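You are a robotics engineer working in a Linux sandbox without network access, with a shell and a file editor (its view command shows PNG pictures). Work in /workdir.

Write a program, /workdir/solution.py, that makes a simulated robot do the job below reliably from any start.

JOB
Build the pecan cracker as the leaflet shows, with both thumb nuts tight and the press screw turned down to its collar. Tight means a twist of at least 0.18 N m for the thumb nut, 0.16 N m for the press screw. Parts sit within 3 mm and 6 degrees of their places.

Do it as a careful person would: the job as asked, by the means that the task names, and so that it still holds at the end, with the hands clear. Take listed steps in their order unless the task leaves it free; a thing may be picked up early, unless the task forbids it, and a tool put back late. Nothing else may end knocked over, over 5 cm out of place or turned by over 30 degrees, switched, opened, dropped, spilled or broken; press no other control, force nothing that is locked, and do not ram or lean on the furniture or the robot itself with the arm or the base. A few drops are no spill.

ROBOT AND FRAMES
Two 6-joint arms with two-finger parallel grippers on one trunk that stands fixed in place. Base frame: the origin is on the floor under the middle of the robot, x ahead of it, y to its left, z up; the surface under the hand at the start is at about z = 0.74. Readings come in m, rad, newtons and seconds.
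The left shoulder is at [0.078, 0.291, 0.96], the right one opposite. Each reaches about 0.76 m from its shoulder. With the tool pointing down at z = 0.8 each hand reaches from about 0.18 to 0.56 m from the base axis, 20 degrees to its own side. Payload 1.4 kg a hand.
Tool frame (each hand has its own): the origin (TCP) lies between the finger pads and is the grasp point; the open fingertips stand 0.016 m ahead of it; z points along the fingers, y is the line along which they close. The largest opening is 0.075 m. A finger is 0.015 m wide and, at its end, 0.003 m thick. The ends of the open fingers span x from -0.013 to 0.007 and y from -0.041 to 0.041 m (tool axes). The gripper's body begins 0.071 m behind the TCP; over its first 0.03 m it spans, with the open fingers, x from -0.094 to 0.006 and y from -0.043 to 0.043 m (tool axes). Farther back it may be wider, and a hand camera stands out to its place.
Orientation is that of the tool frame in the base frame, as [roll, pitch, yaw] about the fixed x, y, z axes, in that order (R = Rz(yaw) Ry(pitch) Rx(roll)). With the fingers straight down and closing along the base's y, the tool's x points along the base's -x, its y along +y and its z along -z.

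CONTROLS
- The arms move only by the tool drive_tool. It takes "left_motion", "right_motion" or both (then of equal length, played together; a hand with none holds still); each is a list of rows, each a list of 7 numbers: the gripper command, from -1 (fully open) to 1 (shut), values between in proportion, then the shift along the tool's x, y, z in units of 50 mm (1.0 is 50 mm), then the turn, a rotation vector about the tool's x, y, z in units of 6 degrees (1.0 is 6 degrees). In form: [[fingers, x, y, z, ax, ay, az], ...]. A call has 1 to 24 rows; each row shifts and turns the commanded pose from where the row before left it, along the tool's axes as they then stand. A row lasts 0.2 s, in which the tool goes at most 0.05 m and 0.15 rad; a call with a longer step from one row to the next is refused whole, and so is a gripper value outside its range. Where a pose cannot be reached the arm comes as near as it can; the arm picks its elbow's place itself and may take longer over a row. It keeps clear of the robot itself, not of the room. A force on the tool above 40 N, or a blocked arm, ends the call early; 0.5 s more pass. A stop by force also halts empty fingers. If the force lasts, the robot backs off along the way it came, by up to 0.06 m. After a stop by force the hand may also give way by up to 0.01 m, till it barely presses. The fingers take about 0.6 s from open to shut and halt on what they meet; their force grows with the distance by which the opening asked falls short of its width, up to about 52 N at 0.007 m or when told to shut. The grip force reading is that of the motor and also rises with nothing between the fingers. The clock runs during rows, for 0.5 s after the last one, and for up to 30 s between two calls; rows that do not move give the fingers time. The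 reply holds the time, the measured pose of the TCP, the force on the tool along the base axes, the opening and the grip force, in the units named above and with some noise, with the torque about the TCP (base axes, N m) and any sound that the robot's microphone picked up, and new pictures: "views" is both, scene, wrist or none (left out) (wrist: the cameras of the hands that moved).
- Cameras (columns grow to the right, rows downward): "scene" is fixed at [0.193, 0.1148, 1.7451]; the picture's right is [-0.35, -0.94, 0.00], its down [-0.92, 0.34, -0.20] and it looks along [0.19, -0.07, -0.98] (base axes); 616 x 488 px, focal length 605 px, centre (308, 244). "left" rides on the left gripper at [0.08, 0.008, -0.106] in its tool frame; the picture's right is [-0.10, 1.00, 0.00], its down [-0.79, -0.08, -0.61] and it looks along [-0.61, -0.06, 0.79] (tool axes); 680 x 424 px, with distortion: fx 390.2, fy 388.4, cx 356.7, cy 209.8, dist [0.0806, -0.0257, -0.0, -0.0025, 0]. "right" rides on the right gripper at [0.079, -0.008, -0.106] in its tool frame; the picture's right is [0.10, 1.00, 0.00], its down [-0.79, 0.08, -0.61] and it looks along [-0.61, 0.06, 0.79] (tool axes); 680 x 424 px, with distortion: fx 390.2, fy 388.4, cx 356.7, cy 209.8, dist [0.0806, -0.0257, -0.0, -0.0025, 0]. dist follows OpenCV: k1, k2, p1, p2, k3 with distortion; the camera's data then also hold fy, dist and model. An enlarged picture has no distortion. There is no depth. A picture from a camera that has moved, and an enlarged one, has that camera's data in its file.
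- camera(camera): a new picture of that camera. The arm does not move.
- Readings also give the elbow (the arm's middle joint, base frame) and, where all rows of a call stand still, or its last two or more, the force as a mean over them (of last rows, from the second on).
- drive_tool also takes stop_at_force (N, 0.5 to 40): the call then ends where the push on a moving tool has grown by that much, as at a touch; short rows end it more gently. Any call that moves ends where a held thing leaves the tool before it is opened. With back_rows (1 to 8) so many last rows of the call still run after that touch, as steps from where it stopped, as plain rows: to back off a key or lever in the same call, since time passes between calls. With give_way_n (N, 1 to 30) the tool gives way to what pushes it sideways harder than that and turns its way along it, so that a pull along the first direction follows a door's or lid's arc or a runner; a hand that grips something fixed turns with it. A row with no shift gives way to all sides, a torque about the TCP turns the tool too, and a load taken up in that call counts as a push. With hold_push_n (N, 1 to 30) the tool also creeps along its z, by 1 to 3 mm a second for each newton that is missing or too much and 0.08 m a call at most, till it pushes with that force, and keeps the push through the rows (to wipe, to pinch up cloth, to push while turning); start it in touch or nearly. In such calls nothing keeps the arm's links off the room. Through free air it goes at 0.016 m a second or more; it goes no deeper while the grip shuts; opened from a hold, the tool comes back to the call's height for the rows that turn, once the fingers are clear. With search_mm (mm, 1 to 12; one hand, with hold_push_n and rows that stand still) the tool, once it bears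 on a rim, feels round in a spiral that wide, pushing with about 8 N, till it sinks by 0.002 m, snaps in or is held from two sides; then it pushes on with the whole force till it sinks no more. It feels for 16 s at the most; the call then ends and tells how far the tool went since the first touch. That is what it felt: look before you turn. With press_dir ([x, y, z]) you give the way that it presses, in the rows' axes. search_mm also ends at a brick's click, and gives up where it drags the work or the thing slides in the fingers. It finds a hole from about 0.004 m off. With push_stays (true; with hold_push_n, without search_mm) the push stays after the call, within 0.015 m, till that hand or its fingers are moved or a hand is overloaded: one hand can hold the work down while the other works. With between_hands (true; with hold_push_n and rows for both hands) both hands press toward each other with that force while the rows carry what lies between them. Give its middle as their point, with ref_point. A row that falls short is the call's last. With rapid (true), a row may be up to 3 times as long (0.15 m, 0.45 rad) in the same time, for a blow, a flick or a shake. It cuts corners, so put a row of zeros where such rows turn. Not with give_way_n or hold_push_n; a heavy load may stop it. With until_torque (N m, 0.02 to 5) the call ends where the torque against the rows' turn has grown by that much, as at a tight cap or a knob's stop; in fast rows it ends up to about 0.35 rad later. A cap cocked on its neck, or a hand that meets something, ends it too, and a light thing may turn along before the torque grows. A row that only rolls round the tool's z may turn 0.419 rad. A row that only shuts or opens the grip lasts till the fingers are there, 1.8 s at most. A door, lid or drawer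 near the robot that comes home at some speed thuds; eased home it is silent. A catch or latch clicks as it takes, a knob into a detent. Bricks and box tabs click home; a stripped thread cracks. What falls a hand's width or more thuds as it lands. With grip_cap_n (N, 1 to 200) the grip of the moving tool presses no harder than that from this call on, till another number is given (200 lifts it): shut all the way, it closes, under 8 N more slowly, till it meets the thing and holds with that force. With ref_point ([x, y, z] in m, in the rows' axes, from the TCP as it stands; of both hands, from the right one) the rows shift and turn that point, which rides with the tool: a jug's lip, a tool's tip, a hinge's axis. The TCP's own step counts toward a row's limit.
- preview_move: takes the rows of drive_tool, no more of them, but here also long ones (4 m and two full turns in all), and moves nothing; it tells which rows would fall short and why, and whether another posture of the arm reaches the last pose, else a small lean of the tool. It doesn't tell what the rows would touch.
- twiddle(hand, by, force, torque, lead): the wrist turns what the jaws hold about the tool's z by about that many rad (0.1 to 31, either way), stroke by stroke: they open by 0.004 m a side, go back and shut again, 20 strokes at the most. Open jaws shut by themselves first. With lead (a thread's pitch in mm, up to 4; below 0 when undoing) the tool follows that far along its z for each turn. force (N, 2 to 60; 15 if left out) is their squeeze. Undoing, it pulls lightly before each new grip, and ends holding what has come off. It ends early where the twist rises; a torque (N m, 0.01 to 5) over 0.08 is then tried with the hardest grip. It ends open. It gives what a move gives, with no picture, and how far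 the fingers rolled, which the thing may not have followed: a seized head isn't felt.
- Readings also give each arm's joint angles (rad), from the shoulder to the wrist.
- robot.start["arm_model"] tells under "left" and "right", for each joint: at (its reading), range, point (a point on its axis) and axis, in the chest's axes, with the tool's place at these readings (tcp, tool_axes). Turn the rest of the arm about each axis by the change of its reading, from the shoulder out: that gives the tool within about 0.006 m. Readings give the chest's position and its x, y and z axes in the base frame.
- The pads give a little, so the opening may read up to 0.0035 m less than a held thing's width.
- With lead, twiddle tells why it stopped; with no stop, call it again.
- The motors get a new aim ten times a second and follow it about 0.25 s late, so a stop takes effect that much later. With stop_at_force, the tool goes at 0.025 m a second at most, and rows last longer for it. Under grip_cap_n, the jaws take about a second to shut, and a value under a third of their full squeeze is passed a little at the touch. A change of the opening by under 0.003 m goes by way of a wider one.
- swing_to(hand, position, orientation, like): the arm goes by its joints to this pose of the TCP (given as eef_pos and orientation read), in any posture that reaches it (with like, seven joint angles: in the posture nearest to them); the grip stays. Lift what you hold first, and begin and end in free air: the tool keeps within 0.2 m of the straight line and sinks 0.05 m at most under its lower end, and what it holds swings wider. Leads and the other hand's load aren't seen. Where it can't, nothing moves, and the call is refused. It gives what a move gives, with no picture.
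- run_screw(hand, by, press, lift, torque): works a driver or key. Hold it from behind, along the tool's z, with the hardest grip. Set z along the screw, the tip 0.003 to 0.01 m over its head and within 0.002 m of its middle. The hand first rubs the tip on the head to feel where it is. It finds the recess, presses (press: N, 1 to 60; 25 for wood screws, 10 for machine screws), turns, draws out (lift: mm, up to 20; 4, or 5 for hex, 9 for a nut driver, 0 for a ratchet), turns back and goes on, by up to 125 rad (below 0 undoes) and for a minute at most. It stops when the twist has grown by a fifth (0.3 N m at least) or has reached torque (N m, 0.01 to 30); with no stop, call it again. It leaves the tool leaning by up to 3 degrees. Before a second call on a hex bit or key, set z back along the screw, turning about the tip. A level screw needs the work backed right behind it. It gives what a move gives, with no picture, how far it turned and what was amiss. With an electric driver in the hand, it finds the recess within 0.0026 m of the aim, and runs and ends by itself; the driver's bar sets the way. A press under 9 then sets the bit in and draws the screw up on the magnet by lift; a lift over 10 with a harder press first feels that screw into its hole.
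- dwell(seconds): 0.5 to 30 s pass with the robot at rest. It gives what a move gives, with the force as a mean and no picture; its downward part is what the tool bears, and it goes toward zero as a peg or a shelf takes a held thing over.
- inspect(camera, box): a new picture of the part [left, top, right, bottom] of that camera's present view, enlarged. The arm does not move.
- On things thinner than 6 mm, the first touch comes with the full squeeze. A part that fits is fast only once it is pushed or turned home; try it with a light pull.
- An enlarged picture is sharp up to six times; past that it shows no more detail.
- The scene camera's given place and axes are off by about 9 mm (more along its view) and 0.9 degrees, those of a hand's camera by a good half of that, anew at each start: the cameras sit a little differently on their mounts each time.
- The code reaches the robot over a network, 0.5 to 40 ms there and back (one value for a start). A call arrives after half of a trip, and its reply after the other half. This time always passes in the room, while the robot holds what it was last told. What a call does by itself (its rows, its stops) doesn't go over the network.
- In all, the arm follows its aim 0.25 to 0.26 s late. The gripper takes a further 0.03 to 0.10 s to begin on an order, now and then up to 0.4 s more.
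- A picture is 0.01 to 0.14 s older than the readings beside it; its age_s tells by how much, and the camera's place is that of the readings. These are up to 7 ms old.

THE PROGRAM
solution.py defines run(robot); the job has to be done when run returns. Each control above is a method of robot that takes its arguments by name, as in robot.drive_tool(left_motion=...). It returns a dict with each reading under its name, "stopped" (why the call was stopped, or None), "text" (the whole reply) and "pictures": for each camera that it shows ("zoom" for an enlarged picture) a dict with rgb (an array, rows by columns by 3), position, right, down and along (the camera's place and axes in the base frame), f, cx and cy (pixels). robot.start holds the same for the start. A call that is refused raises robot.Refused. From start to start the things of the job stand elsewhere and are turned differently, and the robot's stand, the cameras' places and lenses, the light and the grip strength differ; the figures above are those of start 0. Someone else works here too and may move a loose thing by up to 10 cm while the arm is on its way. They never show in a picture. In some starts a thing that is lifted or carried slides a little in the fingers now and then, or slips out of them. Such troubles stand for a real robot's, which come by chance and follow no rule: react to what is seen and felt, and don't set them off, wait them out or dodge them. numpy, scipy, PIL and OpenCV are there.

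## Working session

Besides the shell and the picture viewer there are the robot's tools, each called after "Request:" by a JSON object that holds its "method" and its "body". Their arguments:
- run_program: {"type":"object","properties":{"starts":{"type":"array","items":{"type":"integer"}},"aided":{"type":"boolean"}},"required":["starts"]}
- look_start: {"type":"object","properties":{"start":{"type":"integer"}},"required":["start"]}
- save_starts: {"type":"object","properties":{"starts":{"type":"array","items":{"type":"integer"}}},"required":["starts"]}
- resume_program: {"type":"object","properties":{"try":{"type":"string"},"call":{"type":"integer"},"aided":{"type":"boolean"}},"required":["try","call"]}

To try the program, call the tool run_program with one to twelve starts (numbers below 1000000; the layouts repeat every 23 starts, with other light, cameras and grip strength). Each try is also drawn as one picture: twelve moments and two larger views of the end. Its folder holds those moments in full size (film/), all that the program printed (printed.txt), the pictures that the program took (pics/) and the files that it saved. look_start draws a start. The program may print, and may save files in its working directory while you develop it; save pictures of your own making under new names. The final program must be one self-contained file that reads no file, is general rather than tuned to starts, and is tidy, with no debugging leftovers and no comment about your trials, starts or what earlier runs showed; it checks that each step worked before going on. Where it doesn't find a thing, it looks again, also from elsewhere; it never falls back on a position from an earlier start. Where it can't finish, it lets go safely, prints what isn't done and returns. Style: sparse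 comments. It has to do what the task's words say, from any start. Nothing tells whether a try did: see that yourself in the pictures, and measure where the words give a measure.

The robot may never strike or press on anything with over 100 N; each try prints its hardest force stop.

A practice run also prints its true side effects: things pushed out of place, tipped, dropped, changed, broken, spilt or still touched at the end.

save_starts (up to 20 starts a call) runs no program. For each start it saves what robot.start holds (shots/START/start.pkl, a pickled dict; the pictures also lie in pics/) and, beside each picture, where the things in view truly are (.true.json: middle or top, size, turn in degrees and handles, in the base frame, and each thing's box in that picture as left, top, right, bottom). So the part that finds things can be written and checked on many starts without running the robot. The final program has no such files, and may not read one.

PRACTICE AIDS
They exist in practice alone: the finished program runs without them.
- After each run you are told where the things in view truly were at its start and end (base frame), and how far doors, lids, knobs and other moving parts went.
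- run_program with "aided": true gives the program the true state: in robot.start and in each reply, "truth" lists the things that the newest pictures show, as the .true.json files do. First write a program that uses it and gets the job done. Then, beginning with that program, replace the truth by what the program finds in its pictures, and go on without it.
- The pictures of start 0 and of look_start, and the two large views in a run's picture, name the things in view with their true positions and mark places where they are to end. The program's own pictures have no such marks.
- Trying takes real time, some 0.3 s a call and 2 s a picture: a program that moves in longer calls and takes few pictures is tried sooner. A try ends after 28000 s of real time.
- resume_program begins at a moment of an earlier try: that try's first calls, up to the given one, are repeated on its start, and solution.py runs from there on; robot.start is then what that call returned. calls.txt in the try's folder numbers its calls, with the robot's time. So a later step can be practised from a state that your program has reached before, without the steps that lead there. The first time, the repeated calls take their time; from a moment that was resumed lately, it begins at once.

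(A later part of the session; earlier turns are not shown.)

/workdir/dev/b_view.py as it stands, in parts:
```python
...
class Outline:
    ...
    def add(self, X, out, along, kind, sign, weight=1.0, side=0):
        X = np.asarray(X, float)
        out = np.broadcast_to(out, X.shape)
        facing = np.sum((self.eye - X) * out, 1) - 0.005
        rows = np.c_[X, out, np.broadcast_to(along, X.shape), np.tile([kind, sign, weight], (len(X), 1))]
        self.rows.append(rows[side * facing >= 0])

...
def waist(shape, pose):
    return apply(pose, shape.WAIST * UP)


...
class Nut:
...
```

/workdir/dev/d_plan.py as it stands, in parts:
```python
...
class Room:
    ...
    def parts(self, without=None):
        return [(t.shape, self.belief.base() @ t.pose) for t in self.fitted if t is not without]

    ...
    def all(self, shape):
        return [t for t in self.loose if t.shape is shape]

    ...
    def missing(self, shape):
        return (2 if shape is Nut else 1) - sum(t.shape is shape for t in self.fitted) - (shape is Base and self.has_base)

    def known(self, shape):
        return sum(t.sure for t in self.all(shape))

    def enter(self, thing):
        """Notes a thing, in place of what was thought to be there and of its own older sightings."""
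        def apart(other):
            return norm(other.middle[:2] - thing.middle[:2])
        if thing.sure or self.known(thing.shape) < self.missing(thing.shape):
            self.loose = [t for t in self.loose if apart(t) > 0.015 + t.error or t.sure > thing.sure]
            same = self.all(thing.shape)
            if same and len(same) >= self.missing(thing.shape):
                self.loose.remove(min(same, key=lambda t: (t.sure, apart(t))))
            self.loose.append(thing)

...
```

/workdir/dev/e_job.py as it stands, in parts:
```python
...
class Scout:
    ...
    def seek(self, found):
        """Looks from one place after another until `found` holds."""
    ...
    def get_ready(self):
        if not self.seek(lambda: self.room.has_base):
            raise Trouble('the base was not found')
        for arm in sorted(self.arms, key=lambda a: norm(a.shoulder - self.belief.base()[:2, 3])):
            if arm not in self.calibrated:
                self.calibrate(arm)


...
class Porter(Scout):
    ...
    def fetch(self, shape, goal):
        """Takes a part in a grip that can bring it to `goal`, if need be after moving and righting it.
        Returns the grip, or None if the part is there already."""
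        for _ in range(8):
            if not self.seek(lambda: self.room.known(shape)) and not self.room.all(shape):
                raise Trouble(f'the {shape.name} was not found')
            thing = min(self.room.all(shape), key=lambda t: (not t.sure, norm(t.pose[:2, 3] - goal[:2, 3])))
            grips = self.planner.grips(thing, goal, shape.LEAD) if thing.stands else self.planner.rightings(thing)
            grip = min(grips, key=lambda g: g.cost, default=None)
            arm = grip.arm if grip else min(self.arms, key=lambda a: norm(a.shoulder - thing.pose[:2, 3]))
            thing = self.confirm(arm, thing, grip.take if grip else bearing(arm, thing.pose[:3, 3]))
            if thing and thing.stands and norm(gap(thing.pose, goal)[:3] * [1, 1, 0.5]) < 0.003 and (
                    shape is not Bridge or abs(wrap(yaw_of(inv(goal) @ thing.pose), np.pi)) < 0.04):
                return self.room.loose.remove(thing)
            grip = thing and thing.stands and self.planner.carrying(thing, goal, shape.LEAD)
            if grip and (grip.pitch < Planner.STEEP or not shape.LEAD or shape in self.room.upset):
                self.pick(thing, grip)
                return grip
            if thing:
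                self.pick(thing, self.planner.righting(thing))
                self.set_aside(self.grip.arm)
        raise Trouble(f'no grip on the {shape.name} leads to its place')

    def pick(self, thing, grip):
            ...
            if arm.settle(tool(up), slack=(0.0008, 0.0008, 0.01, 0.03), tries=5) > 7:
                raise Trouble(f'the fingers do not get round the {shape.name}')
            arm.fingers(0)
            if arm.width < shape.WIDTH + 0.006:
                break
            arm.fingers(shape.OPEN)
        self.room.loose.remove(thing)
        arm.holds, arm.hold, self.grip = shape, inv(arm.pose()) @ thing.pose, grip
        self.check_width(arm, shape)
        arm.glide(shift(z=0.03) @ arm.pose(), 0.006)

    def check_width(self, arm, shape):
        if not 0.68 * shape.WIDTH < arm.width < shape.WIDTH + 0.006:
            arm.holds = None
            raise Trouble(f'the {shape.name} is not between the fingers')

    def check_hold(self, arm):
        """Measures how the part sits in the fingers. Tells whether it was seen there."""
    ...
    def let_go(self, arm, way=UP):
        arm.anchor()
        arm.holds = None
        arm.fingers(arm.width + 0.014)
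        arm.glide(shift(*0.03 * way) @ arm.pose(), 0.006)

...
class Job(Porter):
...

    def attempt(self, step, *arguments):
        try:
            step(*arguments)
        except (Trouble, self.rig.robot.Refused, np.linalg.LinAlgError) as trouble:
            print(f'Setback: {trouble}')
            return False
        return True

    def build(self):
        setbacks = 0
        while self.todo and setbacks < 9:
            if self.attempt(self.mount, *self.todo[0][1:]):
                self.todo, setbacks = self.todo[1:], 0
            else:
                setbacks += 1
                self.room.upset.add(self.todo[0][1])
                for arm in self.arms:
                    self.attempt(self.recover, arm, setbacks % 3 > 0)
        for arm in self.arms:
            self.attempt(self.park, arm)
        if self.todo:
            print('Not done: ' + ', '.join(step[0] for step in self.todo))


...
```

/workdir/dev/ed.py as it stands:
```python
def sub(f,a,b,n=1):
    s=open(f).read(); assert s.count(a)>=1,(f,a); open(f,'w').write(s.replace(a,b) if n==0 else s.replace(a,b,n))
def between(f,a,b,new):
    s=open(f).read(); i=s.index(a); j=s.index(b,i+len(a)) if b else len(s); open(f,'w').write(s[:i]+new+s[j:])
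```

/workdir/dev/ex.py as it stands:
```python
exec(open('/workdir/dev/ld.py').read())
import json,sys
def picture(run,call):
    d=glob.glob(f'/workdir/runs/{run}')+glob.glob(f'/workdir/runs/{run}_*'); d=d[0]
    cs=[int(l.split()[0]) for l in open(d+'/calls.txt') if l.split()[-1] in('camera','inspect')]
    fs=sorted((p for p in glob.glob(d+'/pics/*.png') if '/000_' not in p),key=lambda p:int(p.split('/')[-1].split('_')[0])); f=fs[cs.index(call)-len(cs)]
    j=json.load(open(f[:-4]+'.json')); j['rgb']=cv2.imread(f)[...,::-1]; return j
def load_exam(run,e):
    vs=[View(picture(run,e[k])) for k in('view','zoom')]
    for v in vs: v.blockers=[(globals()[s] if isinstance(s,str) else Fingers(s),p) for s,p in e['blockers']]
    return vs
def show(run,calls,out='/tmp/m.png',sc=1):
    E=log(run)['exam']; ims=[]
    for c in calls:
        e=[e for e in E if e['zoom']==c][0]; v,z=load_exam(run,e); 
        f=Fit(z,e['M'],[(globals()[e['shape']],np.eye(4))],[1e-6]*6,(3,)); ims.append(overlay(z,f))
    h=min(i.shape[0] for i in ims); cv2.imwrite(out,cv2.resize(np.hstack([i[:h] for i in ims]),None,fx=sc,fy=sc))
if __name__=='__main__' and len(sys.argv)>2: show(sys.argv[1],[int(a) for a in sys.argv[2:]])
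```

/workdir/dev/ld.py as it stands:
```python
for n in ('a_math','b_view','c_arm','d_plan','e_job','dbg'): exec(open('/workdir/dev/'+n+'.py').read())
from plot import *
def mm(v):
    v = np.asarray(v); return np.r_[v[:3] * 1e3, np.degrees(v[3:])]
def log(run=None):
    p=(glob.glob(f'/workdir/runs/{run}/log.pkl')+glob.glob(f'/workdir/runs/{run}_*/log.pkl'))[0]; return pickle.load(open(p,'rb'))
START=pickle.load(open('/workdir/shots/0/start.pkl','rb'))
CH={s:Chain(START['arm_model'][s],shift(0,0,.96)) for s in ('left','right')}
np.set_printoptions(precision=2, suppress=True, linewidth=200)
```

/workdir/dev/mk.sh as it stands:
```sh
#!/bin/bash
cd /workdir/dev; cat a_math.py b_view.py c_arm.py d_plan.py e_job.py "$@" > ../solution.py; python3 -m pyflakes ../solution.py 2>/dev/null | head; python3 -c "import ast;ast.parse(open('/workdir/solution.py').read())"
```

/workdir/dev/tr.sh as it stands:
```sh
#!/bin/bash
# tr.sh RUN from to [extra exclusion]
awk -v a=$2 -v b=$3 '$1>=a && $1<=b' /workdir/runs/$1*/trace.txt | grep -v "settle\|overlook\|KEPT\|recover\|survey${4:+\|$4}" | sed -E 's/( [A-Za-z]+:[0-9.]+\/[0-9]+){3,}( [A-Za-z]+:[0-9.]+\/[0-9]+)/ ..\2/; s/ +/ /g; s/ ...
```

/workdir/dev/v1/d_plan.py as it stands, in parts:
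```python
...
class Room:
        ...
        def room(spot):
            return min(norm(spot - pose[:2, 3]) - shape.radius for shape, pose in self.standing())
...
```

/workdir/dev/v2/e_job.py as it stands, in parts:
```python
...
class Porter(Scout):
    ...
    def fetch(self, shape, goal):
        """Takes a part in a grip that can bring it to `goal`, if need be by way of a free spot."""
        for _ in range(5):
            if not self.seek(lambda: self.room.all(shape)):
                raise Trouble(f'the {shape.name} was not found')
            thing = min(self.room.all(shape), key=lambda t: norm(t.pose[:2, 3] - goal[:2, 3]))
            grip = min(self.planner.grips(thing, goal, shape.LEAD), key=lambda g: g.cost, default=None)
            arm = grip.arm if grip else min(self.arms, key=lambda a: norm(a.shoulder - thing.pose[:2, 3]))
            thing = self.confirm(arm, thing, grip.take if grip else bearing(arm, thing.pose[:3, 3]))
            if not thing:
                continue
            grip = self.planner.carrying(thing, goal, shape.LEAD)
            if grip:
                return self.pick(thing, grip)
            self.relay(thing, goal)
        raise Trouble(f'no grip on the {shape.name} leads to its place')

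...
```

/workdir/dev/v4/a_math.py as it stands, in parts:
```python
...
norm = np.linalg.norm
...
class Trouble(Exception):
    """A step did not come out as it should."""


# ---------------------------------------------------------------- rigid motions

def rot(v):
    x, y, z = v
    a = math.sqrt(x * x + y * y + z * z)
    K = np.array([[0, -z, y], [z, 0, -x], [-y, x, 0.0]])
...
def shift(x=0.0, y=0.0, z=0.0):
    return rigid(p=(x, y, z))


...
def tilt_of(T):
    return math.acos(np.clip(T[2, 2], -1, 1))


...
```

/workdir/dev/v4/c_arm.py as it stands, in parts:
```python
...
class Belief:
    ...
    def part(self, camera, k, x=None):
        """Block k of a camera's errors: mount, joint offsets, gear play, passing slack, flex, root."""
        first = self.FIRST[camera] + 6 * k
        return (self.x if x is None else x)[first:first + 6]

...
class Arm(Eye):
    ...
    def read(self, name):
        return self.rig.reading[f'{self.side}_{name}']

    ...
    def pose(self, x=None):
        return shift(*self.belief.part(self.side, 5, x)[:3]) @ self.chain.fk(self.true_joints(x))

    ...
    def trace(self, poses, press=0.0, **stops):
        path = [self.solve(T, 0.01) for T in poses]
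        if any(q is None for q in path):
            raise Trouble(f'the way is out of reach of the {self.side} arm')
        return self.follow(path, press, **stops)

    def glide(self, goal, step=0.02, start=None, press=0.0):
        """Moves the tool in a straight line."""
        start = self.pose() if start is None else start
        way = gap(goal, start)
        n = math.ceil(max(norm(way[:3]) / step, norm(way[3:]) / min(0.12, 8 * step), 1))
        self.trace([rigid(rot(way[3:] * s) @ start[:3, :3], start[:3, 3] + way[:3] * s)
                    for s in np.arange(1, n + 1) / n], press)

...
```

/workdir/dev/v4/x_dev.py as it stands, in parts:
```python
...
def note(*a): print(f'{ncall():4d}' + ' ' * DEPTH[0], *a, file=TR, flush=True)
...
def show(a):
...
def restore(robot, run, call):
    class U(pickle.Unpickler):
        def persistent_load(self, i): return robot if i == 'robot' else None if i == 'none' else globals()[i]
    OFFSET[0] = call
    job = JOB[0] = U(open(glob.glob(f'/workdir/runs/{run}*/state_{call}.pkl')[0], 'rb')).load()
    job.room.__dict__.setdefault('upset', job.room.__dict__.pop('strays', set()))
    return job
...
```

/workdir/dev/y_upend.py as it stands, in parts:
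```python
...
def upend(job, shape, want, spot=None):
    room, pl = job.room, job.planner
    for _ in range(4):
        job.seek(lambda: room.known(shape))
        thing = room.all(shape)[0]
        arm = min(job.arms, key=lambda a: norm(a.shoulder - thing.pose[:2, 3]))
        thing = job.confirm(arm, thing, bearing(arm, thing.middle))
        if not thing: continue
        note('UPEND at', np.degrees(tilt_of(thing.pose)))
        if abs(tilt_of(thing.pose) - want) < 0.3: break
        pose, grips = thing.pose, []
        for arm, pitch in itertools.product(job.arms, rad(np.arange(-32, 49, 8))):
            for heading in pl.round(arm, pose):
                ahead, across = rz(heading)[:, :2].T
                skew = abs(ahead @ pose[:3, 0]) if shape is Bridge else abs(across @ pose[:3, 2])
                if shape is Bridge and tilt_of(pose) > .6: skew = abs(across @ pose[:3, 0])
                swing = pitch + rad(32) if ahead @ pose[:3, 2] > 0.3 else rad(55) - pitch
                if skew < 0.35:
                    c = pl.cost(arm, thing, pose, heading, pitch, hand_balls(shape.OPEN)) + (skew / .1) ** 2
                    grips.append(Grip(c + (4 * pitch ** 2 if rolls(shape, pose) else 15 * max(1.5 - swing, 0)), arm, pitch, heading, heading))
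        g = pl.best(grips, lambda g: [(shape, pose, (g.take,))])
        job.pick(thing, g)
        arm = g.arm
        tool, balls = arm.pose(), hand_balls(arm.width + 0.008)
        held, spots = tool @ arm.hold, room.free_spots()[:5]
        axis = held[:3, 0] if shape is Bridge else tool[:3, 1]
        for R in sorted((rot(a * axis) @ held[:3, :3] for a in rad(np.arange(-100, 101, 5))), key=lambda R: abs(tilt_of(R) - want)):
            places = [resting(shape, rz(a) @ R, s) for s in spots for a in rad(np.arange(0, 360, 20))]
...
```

```bash
cd /workdir/dev; python3 - <<'E'
exec(open('ed.py').read())
sub('y_upend.py',"thing = room.all(shape)[0]","thing = room.all(shape)[-1]")
sub('y_upend.py',"for _ in range(4):","for _ in range(5):")
sub('y_upend.py',"15 * max(1.5 - swing, 0)","15 * max(min(1.5, want - tilt_of(pose)) - swing, 0)")
sub('y_upend.py',"arm = min(job.arms, key=lambda a: norm(a.shoulder - thing.pose[:2, 3]))","arm = min(job.arms, key=lambda a: norm(a.shoulder - thing.pose[:2, 3])); note('UPEND', show(thing))")
E
cat > e20.py <<'E'
Job.tighten = lambda job, part, x: setattr(part, 'pose', shift(x, 0, part.shape.HOME))
def run(robot):
    job = restore(robot, '025_start0', 69); steps = job.todo
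    for shape, todo in ((Cup, steps[:2]), (Nut, steps[2:4]), (Screw, steps[4:])):
        try: upend(job, shape, np.pi)
        except Exception: note(traceback.format_exc())
        job.todo = todo; job.build()
        if job.todo: break
E
./mk.sh x_dev.py y_upend.py e20.py
```

```text
(no output)
```

Request:
{"method": "resume_program", "body": {"try": "025_start0", "call": 69, "aided": true}}

```text
start 0: the program ran to its end; ended at 2628 s after 843 calls; force stops 1, the hardest at 53 N; side effects: none; picture: runs/034_start0/film.png
truly, at the start (base frame, m): cracker base middle [0.471, 0.098, 0.798], turned -101.0 degrees; anvil cup middle [0.337, 0.141, 0.753], turned 105.0 degrees; cracker bridge middle [0.448, 0.326, 0.752], turned 106.0 degrees; thumb nut middle [0.237, -0.135, 0.748], turned -167.0 degrees; thumb nut middle [0.29, -0.171, 0.748], turned -50.0 degrees; press screw middle [0.28, -0.006, 0.777], turned 147.0 degrees; oak block middle [0.405, -0.19, 0.76], turned -90.0 degrees; cracker leaflet middle [0.709, 0.162, 0.873], turned -96.0 degrees
truly, at the end (base frame, m): cracker base middle [0.363, 0.244, 0.807], turned 165.0 degrees; anvil cup middle [0.361, 0.245, 0.78], turned -90.0 degrees; cracker bridge middle [0.368, 0.243, 0.851], turned -15.0 degrees; thumb nut middle [0.311, 0.258, 0.877], turned 169.0 degrees; press screw middle [0.28, -0.006, 0.777], turned 147.0 degrees; oak block middle [0.405, -0.19, 0.76], turned -90.0 degrees; gilded pecan sprig middle [0.562, 0.706, 0.786], turned -90.0 degrees
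Setback: the left arm did not get there
Setback: the left arm did not get there
Setback: the left arm did not get there
Setback: the left arm was stopped in row 7 (left hand): the force on the tool passed its limit at 53 N (the readings are from after the stop); the commanded pose is now the measured one
Setback: the left arm was stopped in row 13 (left hand): the held thing left the tool; the commanded pose is now the measured one
Setback: the thumb nut was not found
Setback: the thumb nut was not found
Setback: the thumb nut was not found
Setback: the thumb nut was not found
Setback: the thumb nut was not found
Not done: the second thumb nut tight
```

```bash
cd /workdir; dev/tr.sh 034_start0 69 620 'sight\|trace\|shut\|let_go' | cut -c1-175 | grep -v "exam.* d \[" | head -150
```

```text
 73 UPEND Cup[294.26 80.5 734.56]
 73 confirm left Cup[294.26 80.5 734.56] -0.753
 77 UPEND at 0.0
 78 pick Cup[295.18 77.92 739.41] Grip(1.6 left p-32 take67 put67 sw0)
 90 UPEND to 79.99928515586072
 90 set_aside left
 101 sink [ 77.59 183.52 12.3 66.97 73.49] h-74  F [-1.4, 0.6, 6.2] T [0.01, 0.04, 0.01] w 26.8/51.9
 104 UPEND Cup[303.37 209.05 751.98]
 104 confirm left Cup[303.37 209.05 751.98] -0.318
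 108 exam left Cup:0.85/120 Cup:0.93/83 Cup:0.82/120 OK [302.91 210.91 751.1 ] ax [-0.27 0.96 -0.04] 15 | anvil cup err [-0.63 -0.59 -3.47] tilt 90 yaw -0.0
 109 UPEND at 92.52845760850761
 110 pick Cup[302.91 210.91 751.1 ] Grip(2.2 left p-32 take-80 put-80 sw0)
 123 UPEND to 169.4633342116754
 123 set_aside left
 133 sink [ 86.74 185.06 28.27 -99.96 -147.77] h-79  F [-2.2, 0.5, 8.3] T [0.0, 0.03, -0.01] w 26.8/52.0
 136 UPEND Cup[303.63 218.33 767.96]
 136 confirm left Cup[303.63 218.33 767.96] -0.320
 140 exam left .. Cup:0.99/72 OK [301.25 222.89 764.21] ax [ 0.01 -0. -1. ] 15 | anvil cup err [-1.68 -0.11 -1.79] tilt 180 yaw -0.0
 140 UPEND at 179.68617451784127
 140 UPENDED
 140 mount Cup 0
 140 fetch Cup T[468. 98. 758.]
 143 exam scene .. Cup:0.76/72 OK [300.67 222.92 763.81] ax [ 0.01 0.01 -1. ] 15 | anvil cup err [-2.23 -0. -2.19] tilt 180 yaw 0.0
 145 confirm left Cup[300.67 222.92 763.81] 1.435
 148 exam left .. Cup:1.00/72 OK [300.8 224.25 764.12] ax [-0. 0.01 -1. ] 15 | anvil cup err [-2.25 1.36 -1.88] tilt 180 yaw -0.0
 149 plan Grip(27.1 left p-32 take83 put83 sw0)
 149 pick Cup[300.8 224.25 764.12] Grip(27.1 left p-32 take83 put83 sw0)
 160 set_aside left
 160 place T[297. 232. 757.] tilt 99
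 169 sink [100.13 194.81 16.85 -52.63 -98.89] h-76  F [-0.9, 0.0, 4.9] T [0.07, 0.04, -0.01] w 26.9/51.4
 172 confirm right Cup[296.65 233.35 756.54] 1.851
 179 exam right .. Cup:0.97/120 OK [298.34 244.55 753.03] ax [ 0.23 -0.97 -0.01] 15 | anvil cup err [-3.68 5.89 -1.06] tilt 90 yaw 0.0
 180 plan Grip(4.3 right p48 take106 put106 sw0)
 180 pick Cup[298.34 244.55 753.03] Grip(4.3 right p48 take106 put106 sw0)
 194 set_aside right
 194 place T[301. 178. 742.] tilt 10
 210 sink [ 47.03 178.38 1.99 6.53 11.27] h-55  F [0.0, -0.5, 4.1] T [-0.1, -0.02, -0.01] w 27.1/52.6
 213 confirm left Cup[302.53 178.07 741.67] -1.164
 220 exam left .. Cup:0.98/120 OK [304.97 176.08 738.12] ax [-0. 0. 1.] 15 | anvil cup err [-1.05 -1.92 -1.88] tilt 0 yaw -0.0
 222 plan Grip(6.2 left p14 take-67 put-6 sw0)
 222 pick Cup[304.95 176.08 738.12] Grip(6.2 left p14 take-67 put-6 sw0)
 234 insert Grip(6.2 left p14 take-67 put-6 sw0) 0
 254 sink [-0.07 0.95 22. 0.6 0.92] h-8  F [-1.0, 0.8, 1.9] T [0.08, 0.05, -0.01] w 26.7/52.3
 258 check_seat left Cup[ 0. 0. 18.]
 262 inspect model [ 0. 0. 18.] seen [ 0.01 -0.79 15.59 0.16 0.52 0. ]
 262 mount Bridge 0
 262 fetch Bridge T[469. 98. 830.]
 262 confirm left Bridge[445.83 321.89 738.98] 0.231
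 267 plan Grip(1.5 left p21 take14 put-13 sw0)
 267 pick Bridge[445.01 327.63 737.82] Grip(1.5 left p21 take14 put-13 sw0)
 281 insert Grip(1.5 left p21 take14 put-13 sw0) 0
 298 sink [ 0.57 0.94 106.62 1.6 -0.18] h-13  F [-3.0, 0.9, -1.7] T [0.0, 0.01, 0.04] w 28.1/51.8
 302 check_seat left Bridge[ 0. 0. 90.5]
 305 inspect model [ 0. 0. 90.5] seen [ 0.45 -0.44 90.3 0.35 -0.04 -0.14]
 306 END 538.0 cpu 38.28469355199999
 306 UPEND Nut[ 283.03 -175.91 739.61]
 306 confirm right Nut[ 283.03 -175.91 739.61] 0.507
 309 UPEND at 0.0
 310 pick Nut[ 288.98 -169.03 744.28] Grip(2.0 right p-32 take50 put50 sw0)
 323 UPEND to 79.95223620680923
 323 set_aside right
 334 sink [136.64 195.23 13.79 20.65 -79.35] h69  F [-1.8, -4.7, 4.7] T [-0.11, 0.02, 0.02] w 26.4/52.5
 337 UPEND Nut[304.02 270.42 753.7 ]
 337 confirm left Nut[304.02 270.42 753.7 ] -0.160
 343 exam left Nut:0.80/368 Nut:0.67/295 Nut:0.74/374 OK [305.87 266.86 753.7 ] ax [-0.32 -0.95 -0.05] 14 | thumb nut err [-2.82 0.81 -0.71] tilt 90 yaw 0.6
 344 exam left .. Nut:0.70/320 OK [306.67 266.05 752.93] ax [-0.35 -0.94 0.03] 14 | thumb nut err [-2.31 0.1 -0.8 ] tilt 90 yaw -1.6
 344 UPEND Nut[306.67 266.05 752.93]
 344 confirm left Nut[306.67 266.05 752.93] -0.177
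 347 exam left Nut:0.75/321 Nut:0.63/373 Nut:0.82/331 OK [307.12 265.54 752.58] ax [-0.34 -0.94 -0.01] 14 | thumb nut err [-1.74 -0.47 -1.5 ] tilt 90 yaw -0.8
 347 UPEND at 90.52543873134641
 348 pick Nut[307.12 265.54 752.58] Grip(0.6 left p-32 take72 put72 sw0)
 361 UPEND to 154.79862780581524
 361 set_aside left
 371 sink [121.42 192.17 22.77 83.31 140.74] h-66  F [-6.1, 1.5, 13.8] T [-0.12, -0.02, -0.02] w 26.3/51.5
 374 UPEND Nut[304.03 254.9 762.69]
 374 confirm left Nut[304.03 254.9 762.69] -0.168
 378 exam left .. Nut:0.91/281 OK [302.84 262.5 756.54] ax [-0. 0. -1.] 14 | thumb nut err [-2.17 0.52 0.04] tilt 180 yaw -1.9
 378 UPEND at 179.85337550483675
 378 UPENDED
 378 mount Nut -0.060
 378 fetch Nut T[457. 39. 853.]
 378 confirm left Nut[ 231.08 -137.15 741.38] -1.547
 381 exam left .. Nut:0.92/211 OK [ 234.96 -138.7 745.69] ax [0. 0. 1.] 14 | thumb nut err [-2.03 -3.68 6.19] tilt 0 yaw 1.9
 383 plan Grip(5.2 left p14 take-88 put57 sw180)
 383 pick Nut[ 234.97 -138.68 745.69] Grip(5.2 left p14 take-88 put57 sw180)
 398 insert Grip(5.2 left p14 take-88 put57 sw180) -0.060
 414 sink [-60.03 -0.39 114.1 0.03 -1.14] h58  F [-7.2, 4.2, 0.7] T [-0.1, -0.14, 0.0] w 26.4/52.5
 415 start_thread left T[454. 36. 875.] . 3.142
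 422 mount Nut 0.060
 422 fetch Nut T[480. 157. 853.]
 426 exam scene .. Nut:0.51/217 NO [302.89 262.57 739.41] ax [-0. -0. 1.] 14 | thumb nut err [-2.11 0.56 -0.09] tilt 180 yaw -1.7
 430 exam left .. Nut:0.29/242 NO [712.5 206.04 754.2 ] ax [-0.93 0. -0.36] 44 | cracker leaflet err [ -4.43 44.07 -121.87] tilt 0 yaw 1.6
 433 exam left .. Nut:0.35/291 NO [705.95 191.93 747.14] ax [-0.35 0.91 0.23] 44 | cracker leaflet err [ -6.01 37.66 -123.9 ] tilt 0 yaw -0.8
 436 exam left .. Nut:0.95/99 OK [458.14 39.36 855.57] ax [ 0. -0. 1.] 44 | thumb nut err [-0.82 0.34 2.07] tilt 0 yaw 4.1
 436 confirm left Nut[458.19 39.34 855.57] -0.056
 439 exam left .. Nut:0.99/153 OK [455.98 39.96 854.54] ax [0. 0. 1.] 74 | thumb nut err [-3.02 0.96 1.04] tilt 0 yaw 2.2
 441 plan Grip(8.1 left p21 take-53 put71 sw180)
 441 pick Nut[455.99 39.96 854.54] Grip(8.1 left p21 take-53 put71 sw180)
 452 insert Grip(8.1 left p21 take-53 put71 sw180) 0.060
 455 TROUBLE the left arm did not get there
 457 mount Nut 0.060
 457 insert Grip(8.1 left p21 take-53 put71 sw180) 0.060
 459 TROUBLE the left arm did not get there
 461 mount Nut 0.060
 461 insert Grip(8.1 left p21 take-53 put71 sw180) 0.060
 463 TROUBLE the left arm did not get there
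 465 set_aside left
 465 place T[300. 260. 740.] tilt 0
 469 STOPPED drive_tool stopped in row 7 (left hand): the force on the tool passed its limit at 53 N (the readings are from after the stop); the commanded pose is now the meas
 470 TROUBLE the left arm was stopped in row 7 (left hand): the force on the tool passed its limit at 53 N (the readings are from after the stop); the commanded pose is now th
 470 mount Nut 0.060
 470 insert Grip(8.1 left p21 take-53 put71 sw180) 0.060
 472 STOPPED drive_tool stopped in row 13 (left hand): the held thing left the tool; the commanded pose is now the measured one
 473 TROUBLE the left arm was stopped in row 13 (left hand): the held thing left the tool; the commanded pose is now the measured one
 475 mount Nut 0.060
 475 fetch Nut T[480. 157. 853.]
 478 exam scene .. Nut:0.38/280 NO [388.56 258.82 756.99] ax [-0.06 -0.04 -1. ] 14 | anvil cup err [ 27.04 13.44 -31.48] tilt 6 yaw -7.4
 479 exam scene .. Nut:0.53/242 NO [336.93 283.82 751.46] ax [-0.77 -0.37 0.53] 14 | thumb nut err [35.42 14.68 7.95] tilt 180 yaw 6.5
 483 exam left .. Nut:0.35/291 NO [704.82 193.16 747.39] ax [-0.35 0.91 0.24] 44 | cracker leaflet err [ -7.12 38.86 -123.54] tilt 0 yaw 0.9
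 486 exam left .. Nut:0.35/291 NO [701.52 193.1 749.87] ax [-0.34 0.91 0.24] 44 | cracker leaflet err [ -10.38 38.84 -121.13] tilt 0 yaw 0.4
 489 exam left .. Nut:0.39/290 NO [367.7 283.61 756.08] ax [-0.96 0.28 0.01] 14 | anvil cup err [ -1.45 41. -23.8 ] tilt 6 yaw -1.3
 490 exam left .. Nut:0.31/281 NO [425.56 548.51 756.7 ] ax [ 0.01 -0.06 -1. ] 14 | thumb nut err [130.66 281.98 0.22] tilt 180 yaw 1.0
 496 exam right .. Nut:0.42/279 NO [367.05 286.08 755.75] ax [-0.94 0.33 -0.07] 14 | anvil cup err [ -1.96 43.85 -24.87] tilt 6 yaw -4.5
 497 exam right .. Nut:0.25/208 NO [425.49 556.43 754.51] ax [ 0.42 -0.91 0.04] 14 | berry sprig err [ -58.91 -157.26 -31.15] tilt 0 yaw -4.6
 500 exam right .. Nut:0.36/241 NO [368.7 298.75 755.21] ax [-0.06 -0.9 -0.43] 14 | anvil cup err [ 7.2 46.07 -28.41] tilt 6 yaw -5.9
 501 exam right .. Nut:0.17/206 NO [408.9 575.91 755.98] ax [-0.61 -0.79 0.01] 14 | berry sprig err [ -84.31 -136.81 -29.96] tilt 0 yaw 7.3
 504 exam right .. Nut:0.40/244 NO [367.45 296.41 756.02] ax [-0.09 -0.86 -0.5 ] 14 | anvil cup err [ 5.73 44.08 -28.21] tilt 6 yaw 3.6
 505 exam right .. Nut:0.25/242 NO [422.34 561.97 750.08] ax [-0.84 -0.51 0.17] 14 | berry sprig err [ -72.82 -148.38 -34.51] tilt 0 yaw 4.6
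 510 exam left .. Nut:0.33/279 NO [327.54 212.82 749.9 ] ax [ 0.97 0.04 -0.23] 14 | anvil cup err [-25.19 -31.84 -32.04] tilt 6 yaw -0.3
 511 exam left .. Nut:0.42/368 NO [363.53 258.7 752. ] ax [-0.23 -0.95 0.2 ] 14 | anvil cup err [ 0.62 5.6 -26.28] tilt 6 yaw 3.3
 512 exam left .. Nut:0.27/208 NO [398.77 196.99 739.9 ] ax [-0. -0. 1.] 14 | anvil cup err [ 37.77 -48.01 -31.6 ] tilt 6 yaw 2.1
 515 exam left .. Nut:0.42/198 NO [394.39 226.05 751.38] ax [0.93 0.37 0.03] 14 | anvil cup err [ 41.29 -15.82 -28.39] tilt 6 yaw 6.9
 516 exam left .. Nut:0.54/130 NO [456.52 210.76 755.06] ax [ 0.55 0.81 -0.23] 14 | anvil cup err [100.16 -27.39 -26.9 ] tilt 6 yaw -7.5
 519 exam left .. Nut:0.44/277 NO [376.49 260.52 752.21] ax [0.81 0.5 0.3 ] 14 | anvil cup err [ 22.38 19.78 -25.2 ] tilt 6 yaw 3.9
 520 exam left .. Nut:0.35/293 NO [394.95 358.51 755.28] ax [ 0.42 -0.91 0.03] 14 | anvil cup err [ 37.51 105.8 -24.51] tilt 6 yaw -5.2
 521 exam left .. Nut:0.24/283 NO [461.74 317.19 751.24] ax [-0.29 0.94 -0.18] 14 | anvil cup err [ 98.28 80.18 -30.31] tilt 6 yaw 0.6
 525 exam left .. Nut:0.35/280 NO [334.07 308.9 750.1 ] ax [ 0.87 0.48 -0.09] 14 | anvil cup err [-19.52 67.99 -30.68] tilt 6 yaw -2.5
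 526 exam left .. Nut:0.51/257 NO [353.55 238.28 755.14] ax [0.46 0.89 0.05] 14 | anvil cup err [ -3.54 0.82 -24.46] tilt 6 yaw 2.7
 527 exam left .. Nut:0.32/281 NO [409.24 276.19 750.18] ax [-0.32 0.9 -0.3 ] 14 | anvil cup err [ 45.5 38.83 -32.34] tilt 6 yaw 6.1
 547 exam right .. Nut:0.48/288 NO [358.83 288.47 757.55] ax [ 0. -0.06 -1. ] 14 | anvil cup err [ -2.16 42.99 -30.94] tilt 6 yaw -3.7
 548 exam right .. Nut:0.32/185 NO [365.96 475.4 751.14] ax [-0.08 -0.99 -0.06] 14 | anvil cup err [ 4.26 221.95 -29.4 ] tilt 6 yaw -5.3
 559 TROUBLE the thumb nut was not found
 561 mount Nut 0.060
 561 fetch Nut T[480. 157. 853.]
 564 exam scene .. Nut:0.38/280 NO [388.58 258.83 756.95] ax [-0.06 -0.05 -1. ] 14 | anvil cup err [ 27.04 13.44 -31.53] tilt 6 yaw -7.4
 565 exam scene .. Nut:0.55/242 NO [336.92 283.78 751.55] ax [-0.77 -0.37 0.53] 14 | anvil cup err [-30.6 35.66 -23.96] tilt 6 yaw -1.6
 570 exam left .. Nut:0.36/291 NO [701.92 191.55 749.78] ax [-0.34 0.91 0.23] 44 | cracker leaflet err [ -9.97 37.29 -121.24] tilt 0 yaw -3.2
 571 exam left .. Nut:0.28/242 NO [698.45 -34.1 753.69] ax [-0.87 -0.49 0.05] 14 | whole pecan err [ 23.05 140.72 -0.89] tilt 91 yaw 4.0
 574 exam left .. Nut:0.37/291 NO [705.35 192.64 747.06] ax [-0.35 0.91 0.23] 44 | cracker leaflet err [ -6.63 38.35 -123.95] tilt 0 yaw -0.3
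 577 exam left .. Nut:0.41/277 NO [368.57 283.7 758.39] ax [-0.93 0.35 -0.08] 14 | anvil cup err [ -0.36 41.7 -22.31] tilt 6 yaw -7.2
```

View /workdir/runs/034_start0/film.png

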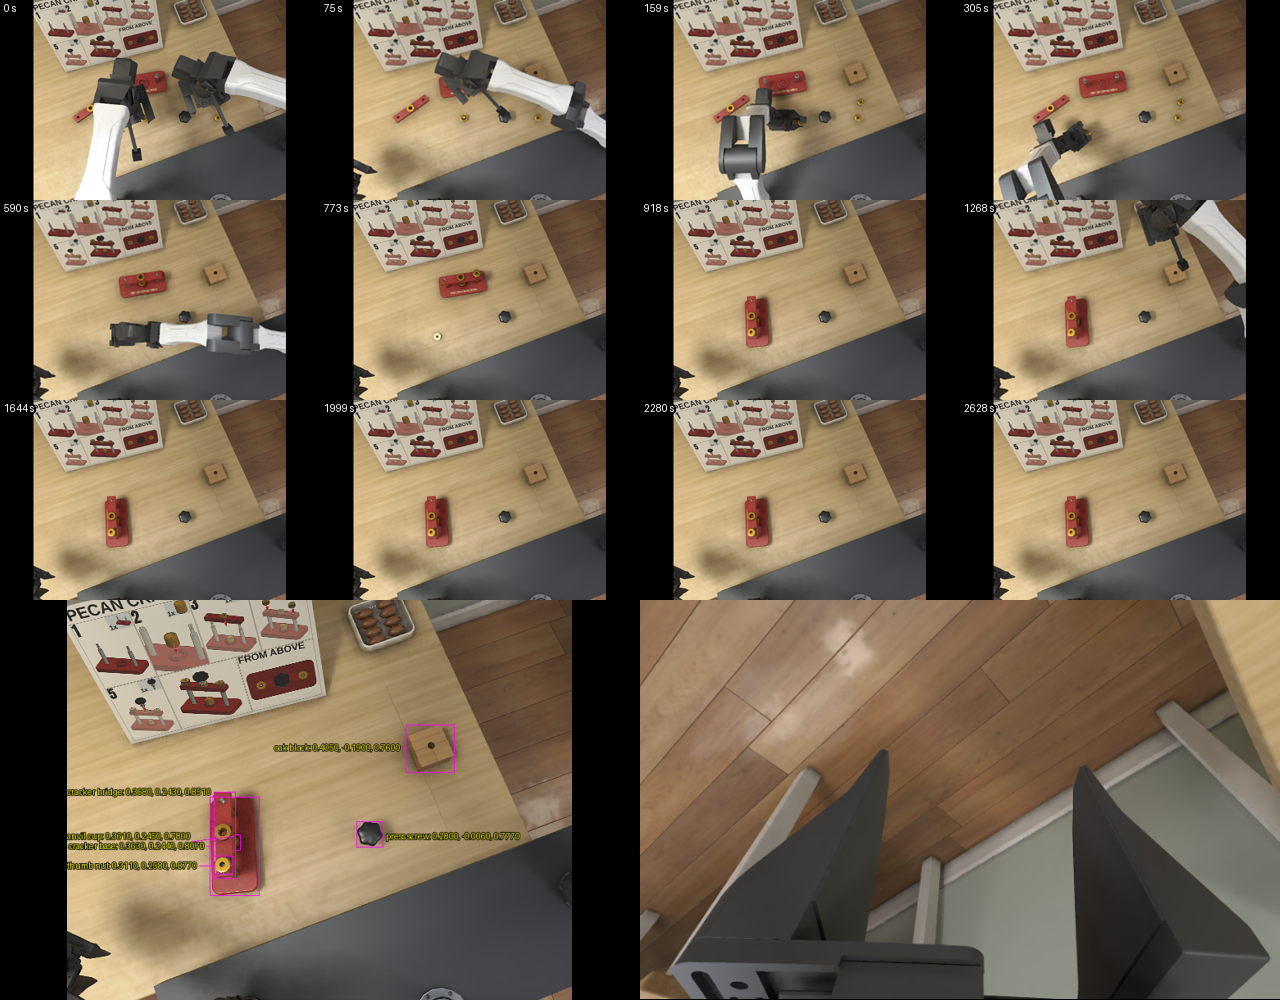

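```bash
cd /workdir/dev; cat > t45.py <<'E'
exec(open('/workdir/dev/ld.py').read())
import re
for run,off in (('034_start0',69),('032_start8',0),('032_start10',0),('032_start4',0),('030_start1',0),('030_start5',0),('030_start6',0)):
    L=log(run)['log']; out=[]; side=None
    lines=open(f'/workdir/runs/{run}/trace.txt').read().split('\n')
    for i,l in enumerate(lines):
        if ' pick ' in l: side='left' if ' left ' in l else 'right'; name=l.split()[2].split('[')[0]
        if side and 'shut 200' in l:
            c=int(l.split()[0])-off
            a,b=L[c-1],L[c]
            out.append(f"{name} {(b['arms'][side]['pose'][2,3]-a['arms'][side]['pose'][2,3])*1e3:.0f}/{b['r'][side+'_contact_force'][2]:.0f}"); side=None
    print(run,', '.join(out))
E
python3 t45.py; python3 t43.py 034_start0 378v 426v 347v
```

```text
034_start0 Cup 28/-4, Cup 24/-4, Cup 28/-4, Cup 26/-5, Cup 28/-5, Bridge 24/-6, Nut 24/-4, Nut 27/-4, Nut 27/-4, Nut 8/-18
032_start8 Cup 27/-5, Bridge 23/-5, Nut 29/-4, Nut 28/-6, Nut 30/-5, Screw 29/-4
032_start10 Cup 28/-5, Bridge 22/-6, Nut 28/-4, Nut 27/-4, Nut 29/-5, Screw 24/-5, Screw 28/-5
032_start4 Cup 28/-5, Bridge 26/-6, Nut 29/-3, Nut 28/-4, Screw 28/-5, Screw 25/-4
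030_start1 Cup 25/-4, Bridge 28/-6, Nut 29/-4, Nut 25/-4, Screw 25/-4
030_start5 Cup 28/-5, Bridge 21/-5, Nut 28/-4, Nut 28/-5, Screw 28/-4
030_start6 Cup 27/-5, Bridge 26/-6, Nut 30/-4, Nut 29/-4, Nut 30/-4, Screw 26/-4
      Nut 0.78/211 -> 0.88/210 ev 160 [0. 0. 1.] [-2.16  0.52 -2.92]
      Nut 0.61/312 -> 0.55/319 ev 31 [ 0.78 -0.49 -0.37] [-5.34  2.37  2.62]
      Nut 0.60/297 -> 0.47/304 ev -18 [ 0.62 -0.73 -0.3 ] [-4.83  2.58 -0.26]
      Nut 0.79/282 -> 0.91/281 ev 231 [-0.  0. -1.] [-2.17  0.52  0.04]
378 left thumb nut true tilt 180 guess [-3.59  1.14] -37 -> (180, True, array([-2.17,  0.52,  0.04])) 8.4s
      Nut 0.51/217 -> 0.52/217 ev 7 [-0. -0.  1.] [-2.07  0.6  -0.45]
      Nut 0.69/325 -> 0.41/331 ev -57 [0.15 0.98 0.11] [-3.8  -2.31  4.76]
      Nut 0.65/373 -> 0.44/304 ev -38 [0.77 0.64 0.06] [-5.   -2.35  6.13]
426 scene thumb nut true tilt 180 guess [-1.47  1.61] -37 -> None 16.3s
      Nut 0.80/373 -> 0.69/333 ev 129 [-0.31 -0.95 -0.07] [-2.2  -0.13 -0.33]
      Nut 0.76/315 -> 0.80/325 ev 193 [-0.34 -0.94 -0.01] [-1.86 -0.44 -1.27]
347 left thumb nut true tilt 90 guess [-1.61 -0.81] 19 -> (90, True, array([-1.86, -0.44, -1.27])) 4.3s
```

View /tmp/m.png

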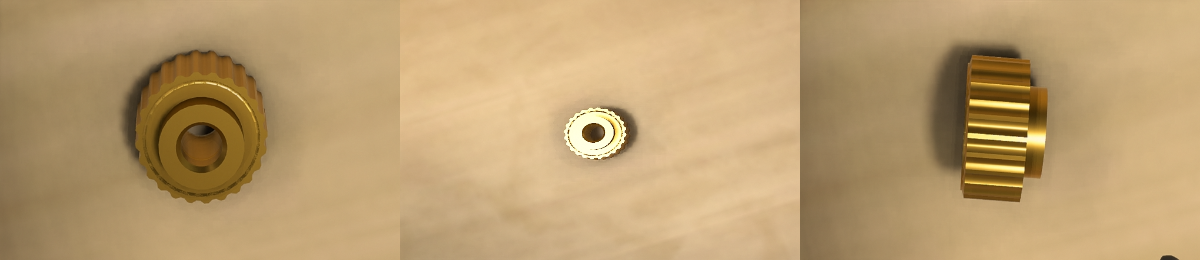

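```bash
cd /workdir/dev; python3 - <<'E'
exec(open('ed.py').read())
sub('e_job.py',"""        self.check_width(arm, shape)
        arm.glide(shift(z=0.03) @ arm.pose(), 0.006)

""","""        self.check_width(arm, shape)
        taken = arm.pose()
        arm.glide(shift(z=0.03) @ taken, 0.006)
        if arm.pose()[2, 3] < taken[2, 3] + 0.014:
            arm.glide(taken, 0.004)
            self.let_go(arm)
            raise Trouble(f'the {shape.name} does not come away')

""")
sub('d_plan.py',"""        if thing.sure or self.known(thing.shape) < self.missing(thing.shape):
""","""        if any(norm(waist(*part) - thing.middle) < 0.015 for part in self.parts()):
            return
        if thing.sure or self.known(thing.shape) < self.missing(thing.shape):
""")
sub('a_math.py','''    """A step did not come out as it should."""
''','''    """A step did not come out as it should."""
    WEIGHT = 1


class Lost(Trouble):
    """A search of the whole table found nothing."""
    WEIGHT = 3
''')
sub('e_job.py',"raise Trouble(f'the {shape.name} was not found')","raise Lost(f'the {shape.name} was not found')")
sub('e_job.py',"raise Trouble('the base was not found')","raise Lost('the base was not found')")
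between('e_job.py',"    def attempt(self","                self.room.upset.add(self.todo[0][1])",'''    def attempt(self, step, *arguments):
        """Runs a step and returns how much went wrong: 0 if nothing did."""
        try:
            step(*arguments)
        except (Trouble, self.rig.robot.Refused, np.linalg.LinAlgError) as trouble:
            print(f'Setback: {trouble}')
            return getattr(trouble, 'WEIGHT', 1)
        return 0

    def build(self):
        setbacks = 0
        while self.todo and setbacks < 9:
            setback = self.attempt(self.mount, *self.todo[0][1:])
            if not setback:
                self.todo, setbacks = self.todo[1:], 0
            else:
                setbacks += setback
''')
E
cat > e21.py <<'E'
Job.tighten = lambda job, part, x: setattr(part, 'pose', shift(x, 0, part.shape.HOME))
def run(robot):
    job = restore(robot, '034_start0', 378)
    job.seek(lambda: job.room.known(Nut) == 2)
    job.todo = Job.STEPS[3:4]; job.build()
    if not job.todo:
        job.room.fitted[-1].pose = shift(.06, 0, Nut.REST)
        try: upend(job, Screw, np.pi)
        except Exception: note(traceback.format_exc())
        job.todo = Job.STEPS[4:]; job.build()
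E
./mk.sh x_dev.py y_upend.py e21.py; tail -32 e_job.py
```

```text
    def attempt(self, step, *arguments):
        """Runs a step and returns how much went wrong: 0 if nothing did."""
        try:
            step(*arguments)
        except (Trouble, self.rig.robot.Refused, np.linalg.LinAlgError) as trouble:
            print(f'Setback: {trouble}')
            return getattr(trouble, 'WEIGHT', 1)
        return 0

    def build(self):
        setbacks = 0
        while self.todo and setbacks < 9:
            setback = self.attempt(self.mount, *self.todo[0][1:])
            if not setback:
                self.todo, setbacks = self.todo[1:], 0
            else:
                setbacks += setback
                self.room.upset.add(self.todo[0][1])
                for arm in self.arms:
                    self.attempt(self.recover, arm, setbacks % 3 > 0)
        for arm in self.arms:
            self.attempt(self.park, arm)
        if self.todo:
            print('Not done: ' + ', '.join(step[0] for step in self.todo))


def run(robot):
    job = Job(robot)
    for arm in job.arms:
        arm.anchor()
    job.build()
```

Request:
{"method": "resume_program", "body": {"try": "034_start0", "call": 378, "aided": true}}

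```text
start 0: the program crashed; ended at 1083 s after 188 calls; force stops 0; side effects: cracker screw is still touched; picture: runs/035_start0/film.png
truly, at the start (base frame, m): cracker base middle [0.471, 0.098, 0.798], turned -101.0 degrees; anvil cup middle [0.337, 0.141, 0.753], turned 105.0 degrees; cracker bridge middle [0.448, 0.326, 0.752], turned 106.0 degrees; thumb nut middle [0.237, -0.135, 0.748], turned -167.0 degrees; thumb nut middle [0.29, -0.171, 0.748], turned -50.0 degrees; press screw middle [0.28, -0.006, 0.777], turned 147.0 degrees; oak block middle [0.405, -0.19, 0.76], turned -90.0 degrees; cracker leaflet middle [0.709, 0.162, 0.873], turned -96.0 degrees
truly, at the end (base frame, m): cracker base middle [0.471, 0.098, 0.798], turned -101.0 degrees; anvil cup middle [0.47, 0.098, 0.771], turned -6.0 degrees; cracker bridge middle [0.471, 0.098, 0.843], turned 79.0 degrees; thumb nut middle [0.237, -0.135, 0.748], turned -167.0 degrees; thumb nut middle [0.483, 0.157, 0.862], turned -16.0 degrees; press screw middle [0.303, 0.033, 0.792], turned 45.0 degrees; oak block middle [0.4, -0.196, 0.76], turned -91.0 degrees; whole pecan middle [0.668, -0.179, 0.755], turned -4.0 degrees; cracker leaflet middle [0.709, 0.162, 0.873], turned -96.0 degrees; whole pecan middle [0.689, -0.181, 0.754], turned 2.0 degrees; whole pecan middle [0.674, -0.231, 0.754], turned 177.0 degrees
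Traceback (most recent call last):
  File "solution.py", line 2148, in run
    job.todo = Job.STEPS[4:]; job.build()
                              ~~~~~~~~~^^
  File "solution.py", line 2093, in _b
    try: _build(self)
         ~~~~~~^^^^^^
  File "solution.py", line 1959, in build
    setback = self.attempt(self.mount, *self.todo[0][1:])
  File "solution.py", line 1950, in attempt
    step(*arguments)
    ~~~~^^^^^^^^^^^^
  File "solution.py", line 2025, in g
    try: r = f(self, *a, **k)
             ~^^^^^^^^^^^^^^^
  File "solution.py", line 1924, in mount
    self.insert(self.grip, x)
    ~~~~~~~~~~~^^^^^^^^^^^^^^
  File "solution.py", line 2088, in k
    keep(self); return f(self, *a)
    ~~~~^^^^^^
  File "solution.py", line 2078, in keep
    _P(open(f'state_{ncall()}.pkl', 'wb')).dump(job); note('KEPT', ncall())
    ~~~~~~~~~~~~~~~~~~~~~~~~~~~~~~~~~~~~~~~~~~~^^^^^
AttributeError: Can't get local object 'upend.<locals>.<lambda>'
```

```bash
cd /workdir; dev/tr.sh 035_start0 378 620 'sight\|trace\|let_go' | cut -c1-175 | grep -v "exam.* d \[" | head -120; cat runs/035_start0/printed.txt | head -20 | cut -c1-200
```

```text
 381 exam scene .. Nut:0.57/217 OK [302.64 258.93 741.89] ax [0. 0. 1.] 14 | thumb nut err [-1.36 -0.07 2.39] tilt 180 yaw -1.6
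 393 exam right .. Nut:0.89/117 OK [302.65 259.35 757.99] ax [-0. -0.01 -1. ] 14 | thumb nut err [-1.36 0.24 1.49] tilt 180 yaw -2.6
 393 mount Nut 0.060
 393 fetch Nut T[480. 157. 853.]
 393 confirm right Nut[302.65 259.35 757.99] 1.336
 397 exam right .. Nut:0.94/319 OK [301.27 261.99 759.7 ] ax [-0.01 -0. -1. ] 14 | thumb nut err [-2.8 2.96 3.2 ] tilt 180 yaw -2.5
 398 plan Grip(27.1 right p48 take67 put67 sw0)
 398 pick Nut[301.27 261.99 759.7 ] Grip(27.1 right p48 take67 put67 sw0)
 408 shut 200 0.0269 52.3
 409 set_aside right
 409 place T[388. -65. 756.] tilt 100
 417 sink [-176.07 45.3 20.6 36.87 127.11] h-31  F [-7.7, -3.2, 4.3] T [-0.04, -0.09, 0.01] w 26.9/52.0
 420 confirm left Nut[389.82 -65.59 760.52] -0.662
 426 exam left .. Nut:0.84/240 OK [403.37 -66.29 755.77] ax [-0.85 0.53 -0.01] 14 | thumb nut err [-0.83 -1.77 1.65] tilt 90 yaw -0.5
 429 plan Grip(11.4 right p48 take-46 put-46 sw0)
 429 pick Nut[403.37 -66.29 755.77] Grip(11.4 right p48 take-46 put-46 sw0)
 446 shut 200 0.0286 52.2
 447 set_aside right
 447 place T[381. -59. 741.] tilt 10
 456 sink [-171.44 53.78 0.46 7.47 -11.9 ] h-40  F [-2.4, -1.7, 3.9] T [-0.1, -0.04, 0.09] w 28.6/51.9
 459 confirm right Nut[382.41 -59.38 740.38] 0.641
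 463 exam right .. Nut:0.94/211 OK [387.19 -58.76 741.93] ax [-0. 0. 1.] 14 | thumb nut err [-1.82 1.24 2.43] tilt 0 yaw 1.5
 463 exam right Nut nothing 0.02 [335.04 265.54 739.91]
 466 plan Grip(4.2 left p14 take-68 put71 sw180)
 466 pick Nut[387.18 -58.76 741.93] Grip(4.2 left p14 take-68 put71 sw180)
 480 shut 200 0.0266 51.6
 481 insert Grip(4.2 left p14 take-68 put71 sw180) 0.060
 500 sink [ 59.92 1.05 113.88 0.34 -0.13] h72  F [0.0, 1.0, 2.1] T [0.05, 0.63, 0.07] w 26.6/51.9
 501 start_thread left T[479. 155. 874.] . 3.142
 509 END 961.8 cpu 43.107583723000005
 509 UPEND Screw[275.38 -2.01 743.96]
 509 confirm right Screw[275.38 -2.01 743.96] 0.945
 513 exam right Nut nothing 0.25 [161.91 545.04 740.15]
 513 UPEND at 0.0
 514 pick Screw[277.93 -3.67 747.75] Grip(0.9 right p-32 take-46 put-46 sw0)
 526 shut 200 0.0457 52.1
 527 UPEND to 85.0784763330751
 527 set_aside right
 537 sink [-44.94 170.82 22.44 -32.73 -86.11] h98  F [-2.5, -3.5, 8.2] T [-0.08, 0.04, -0.04] w 45.7/51.5
 540 UPEND Screw[292.17 87.22 762.59]
 540 confirm left Screw[292.17 87.22 762.59] -0.856
 547 exam left Screw:0.88/148 Screw:0.53/181 Screw:0.85/157 OK [292.41 89. 750.93] ax [ 0.14 -0.94 0.31] 20 | press screw err [-2.46 -0.31 6.47] tilt 72 yaw 8.3
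 547 UPEND at 72.08428452277779
 548 pick Screw[292.41 89. 750.93] Grip(2.1 left p48 take-82 put-82 sw0)
 560 shut 200 0.0459 52.6
 561 UPEND to 152.09487616794624
 561 set_aside left
 566 TROUBLE the way is out of reach of the left arm
 566 Traceback (most recent call last):
 566 mount Screw 0
 566 Traceback (most recent call last):
 566 END 1083.1 cpu 0.013754579999996963
Traceback (most recent call last):
  File "solution.py", line 2148, in run
    job.todo = Job.STEPS[4:]; job.build()
                              ~~~~~~~~~^^
  File "solution.py", line 2093, in _b
    try: _build(self)
         ~~~~~~^^^^^^
  File "solution.py", line 1959, in build
    setback = self.attempt(self.mount, *self.todo[0][1:])
  File "solution.py", line 1950, in attempt
    step(*arguments)
    ~~~~^^^^^^^^^^^^
  File "solution.py", line 2025, in g
    try: r = f(self, *a, **k)
             ~^^^^^^^^^^^^^^^
  File "solution.py", line 1924, in mount
```

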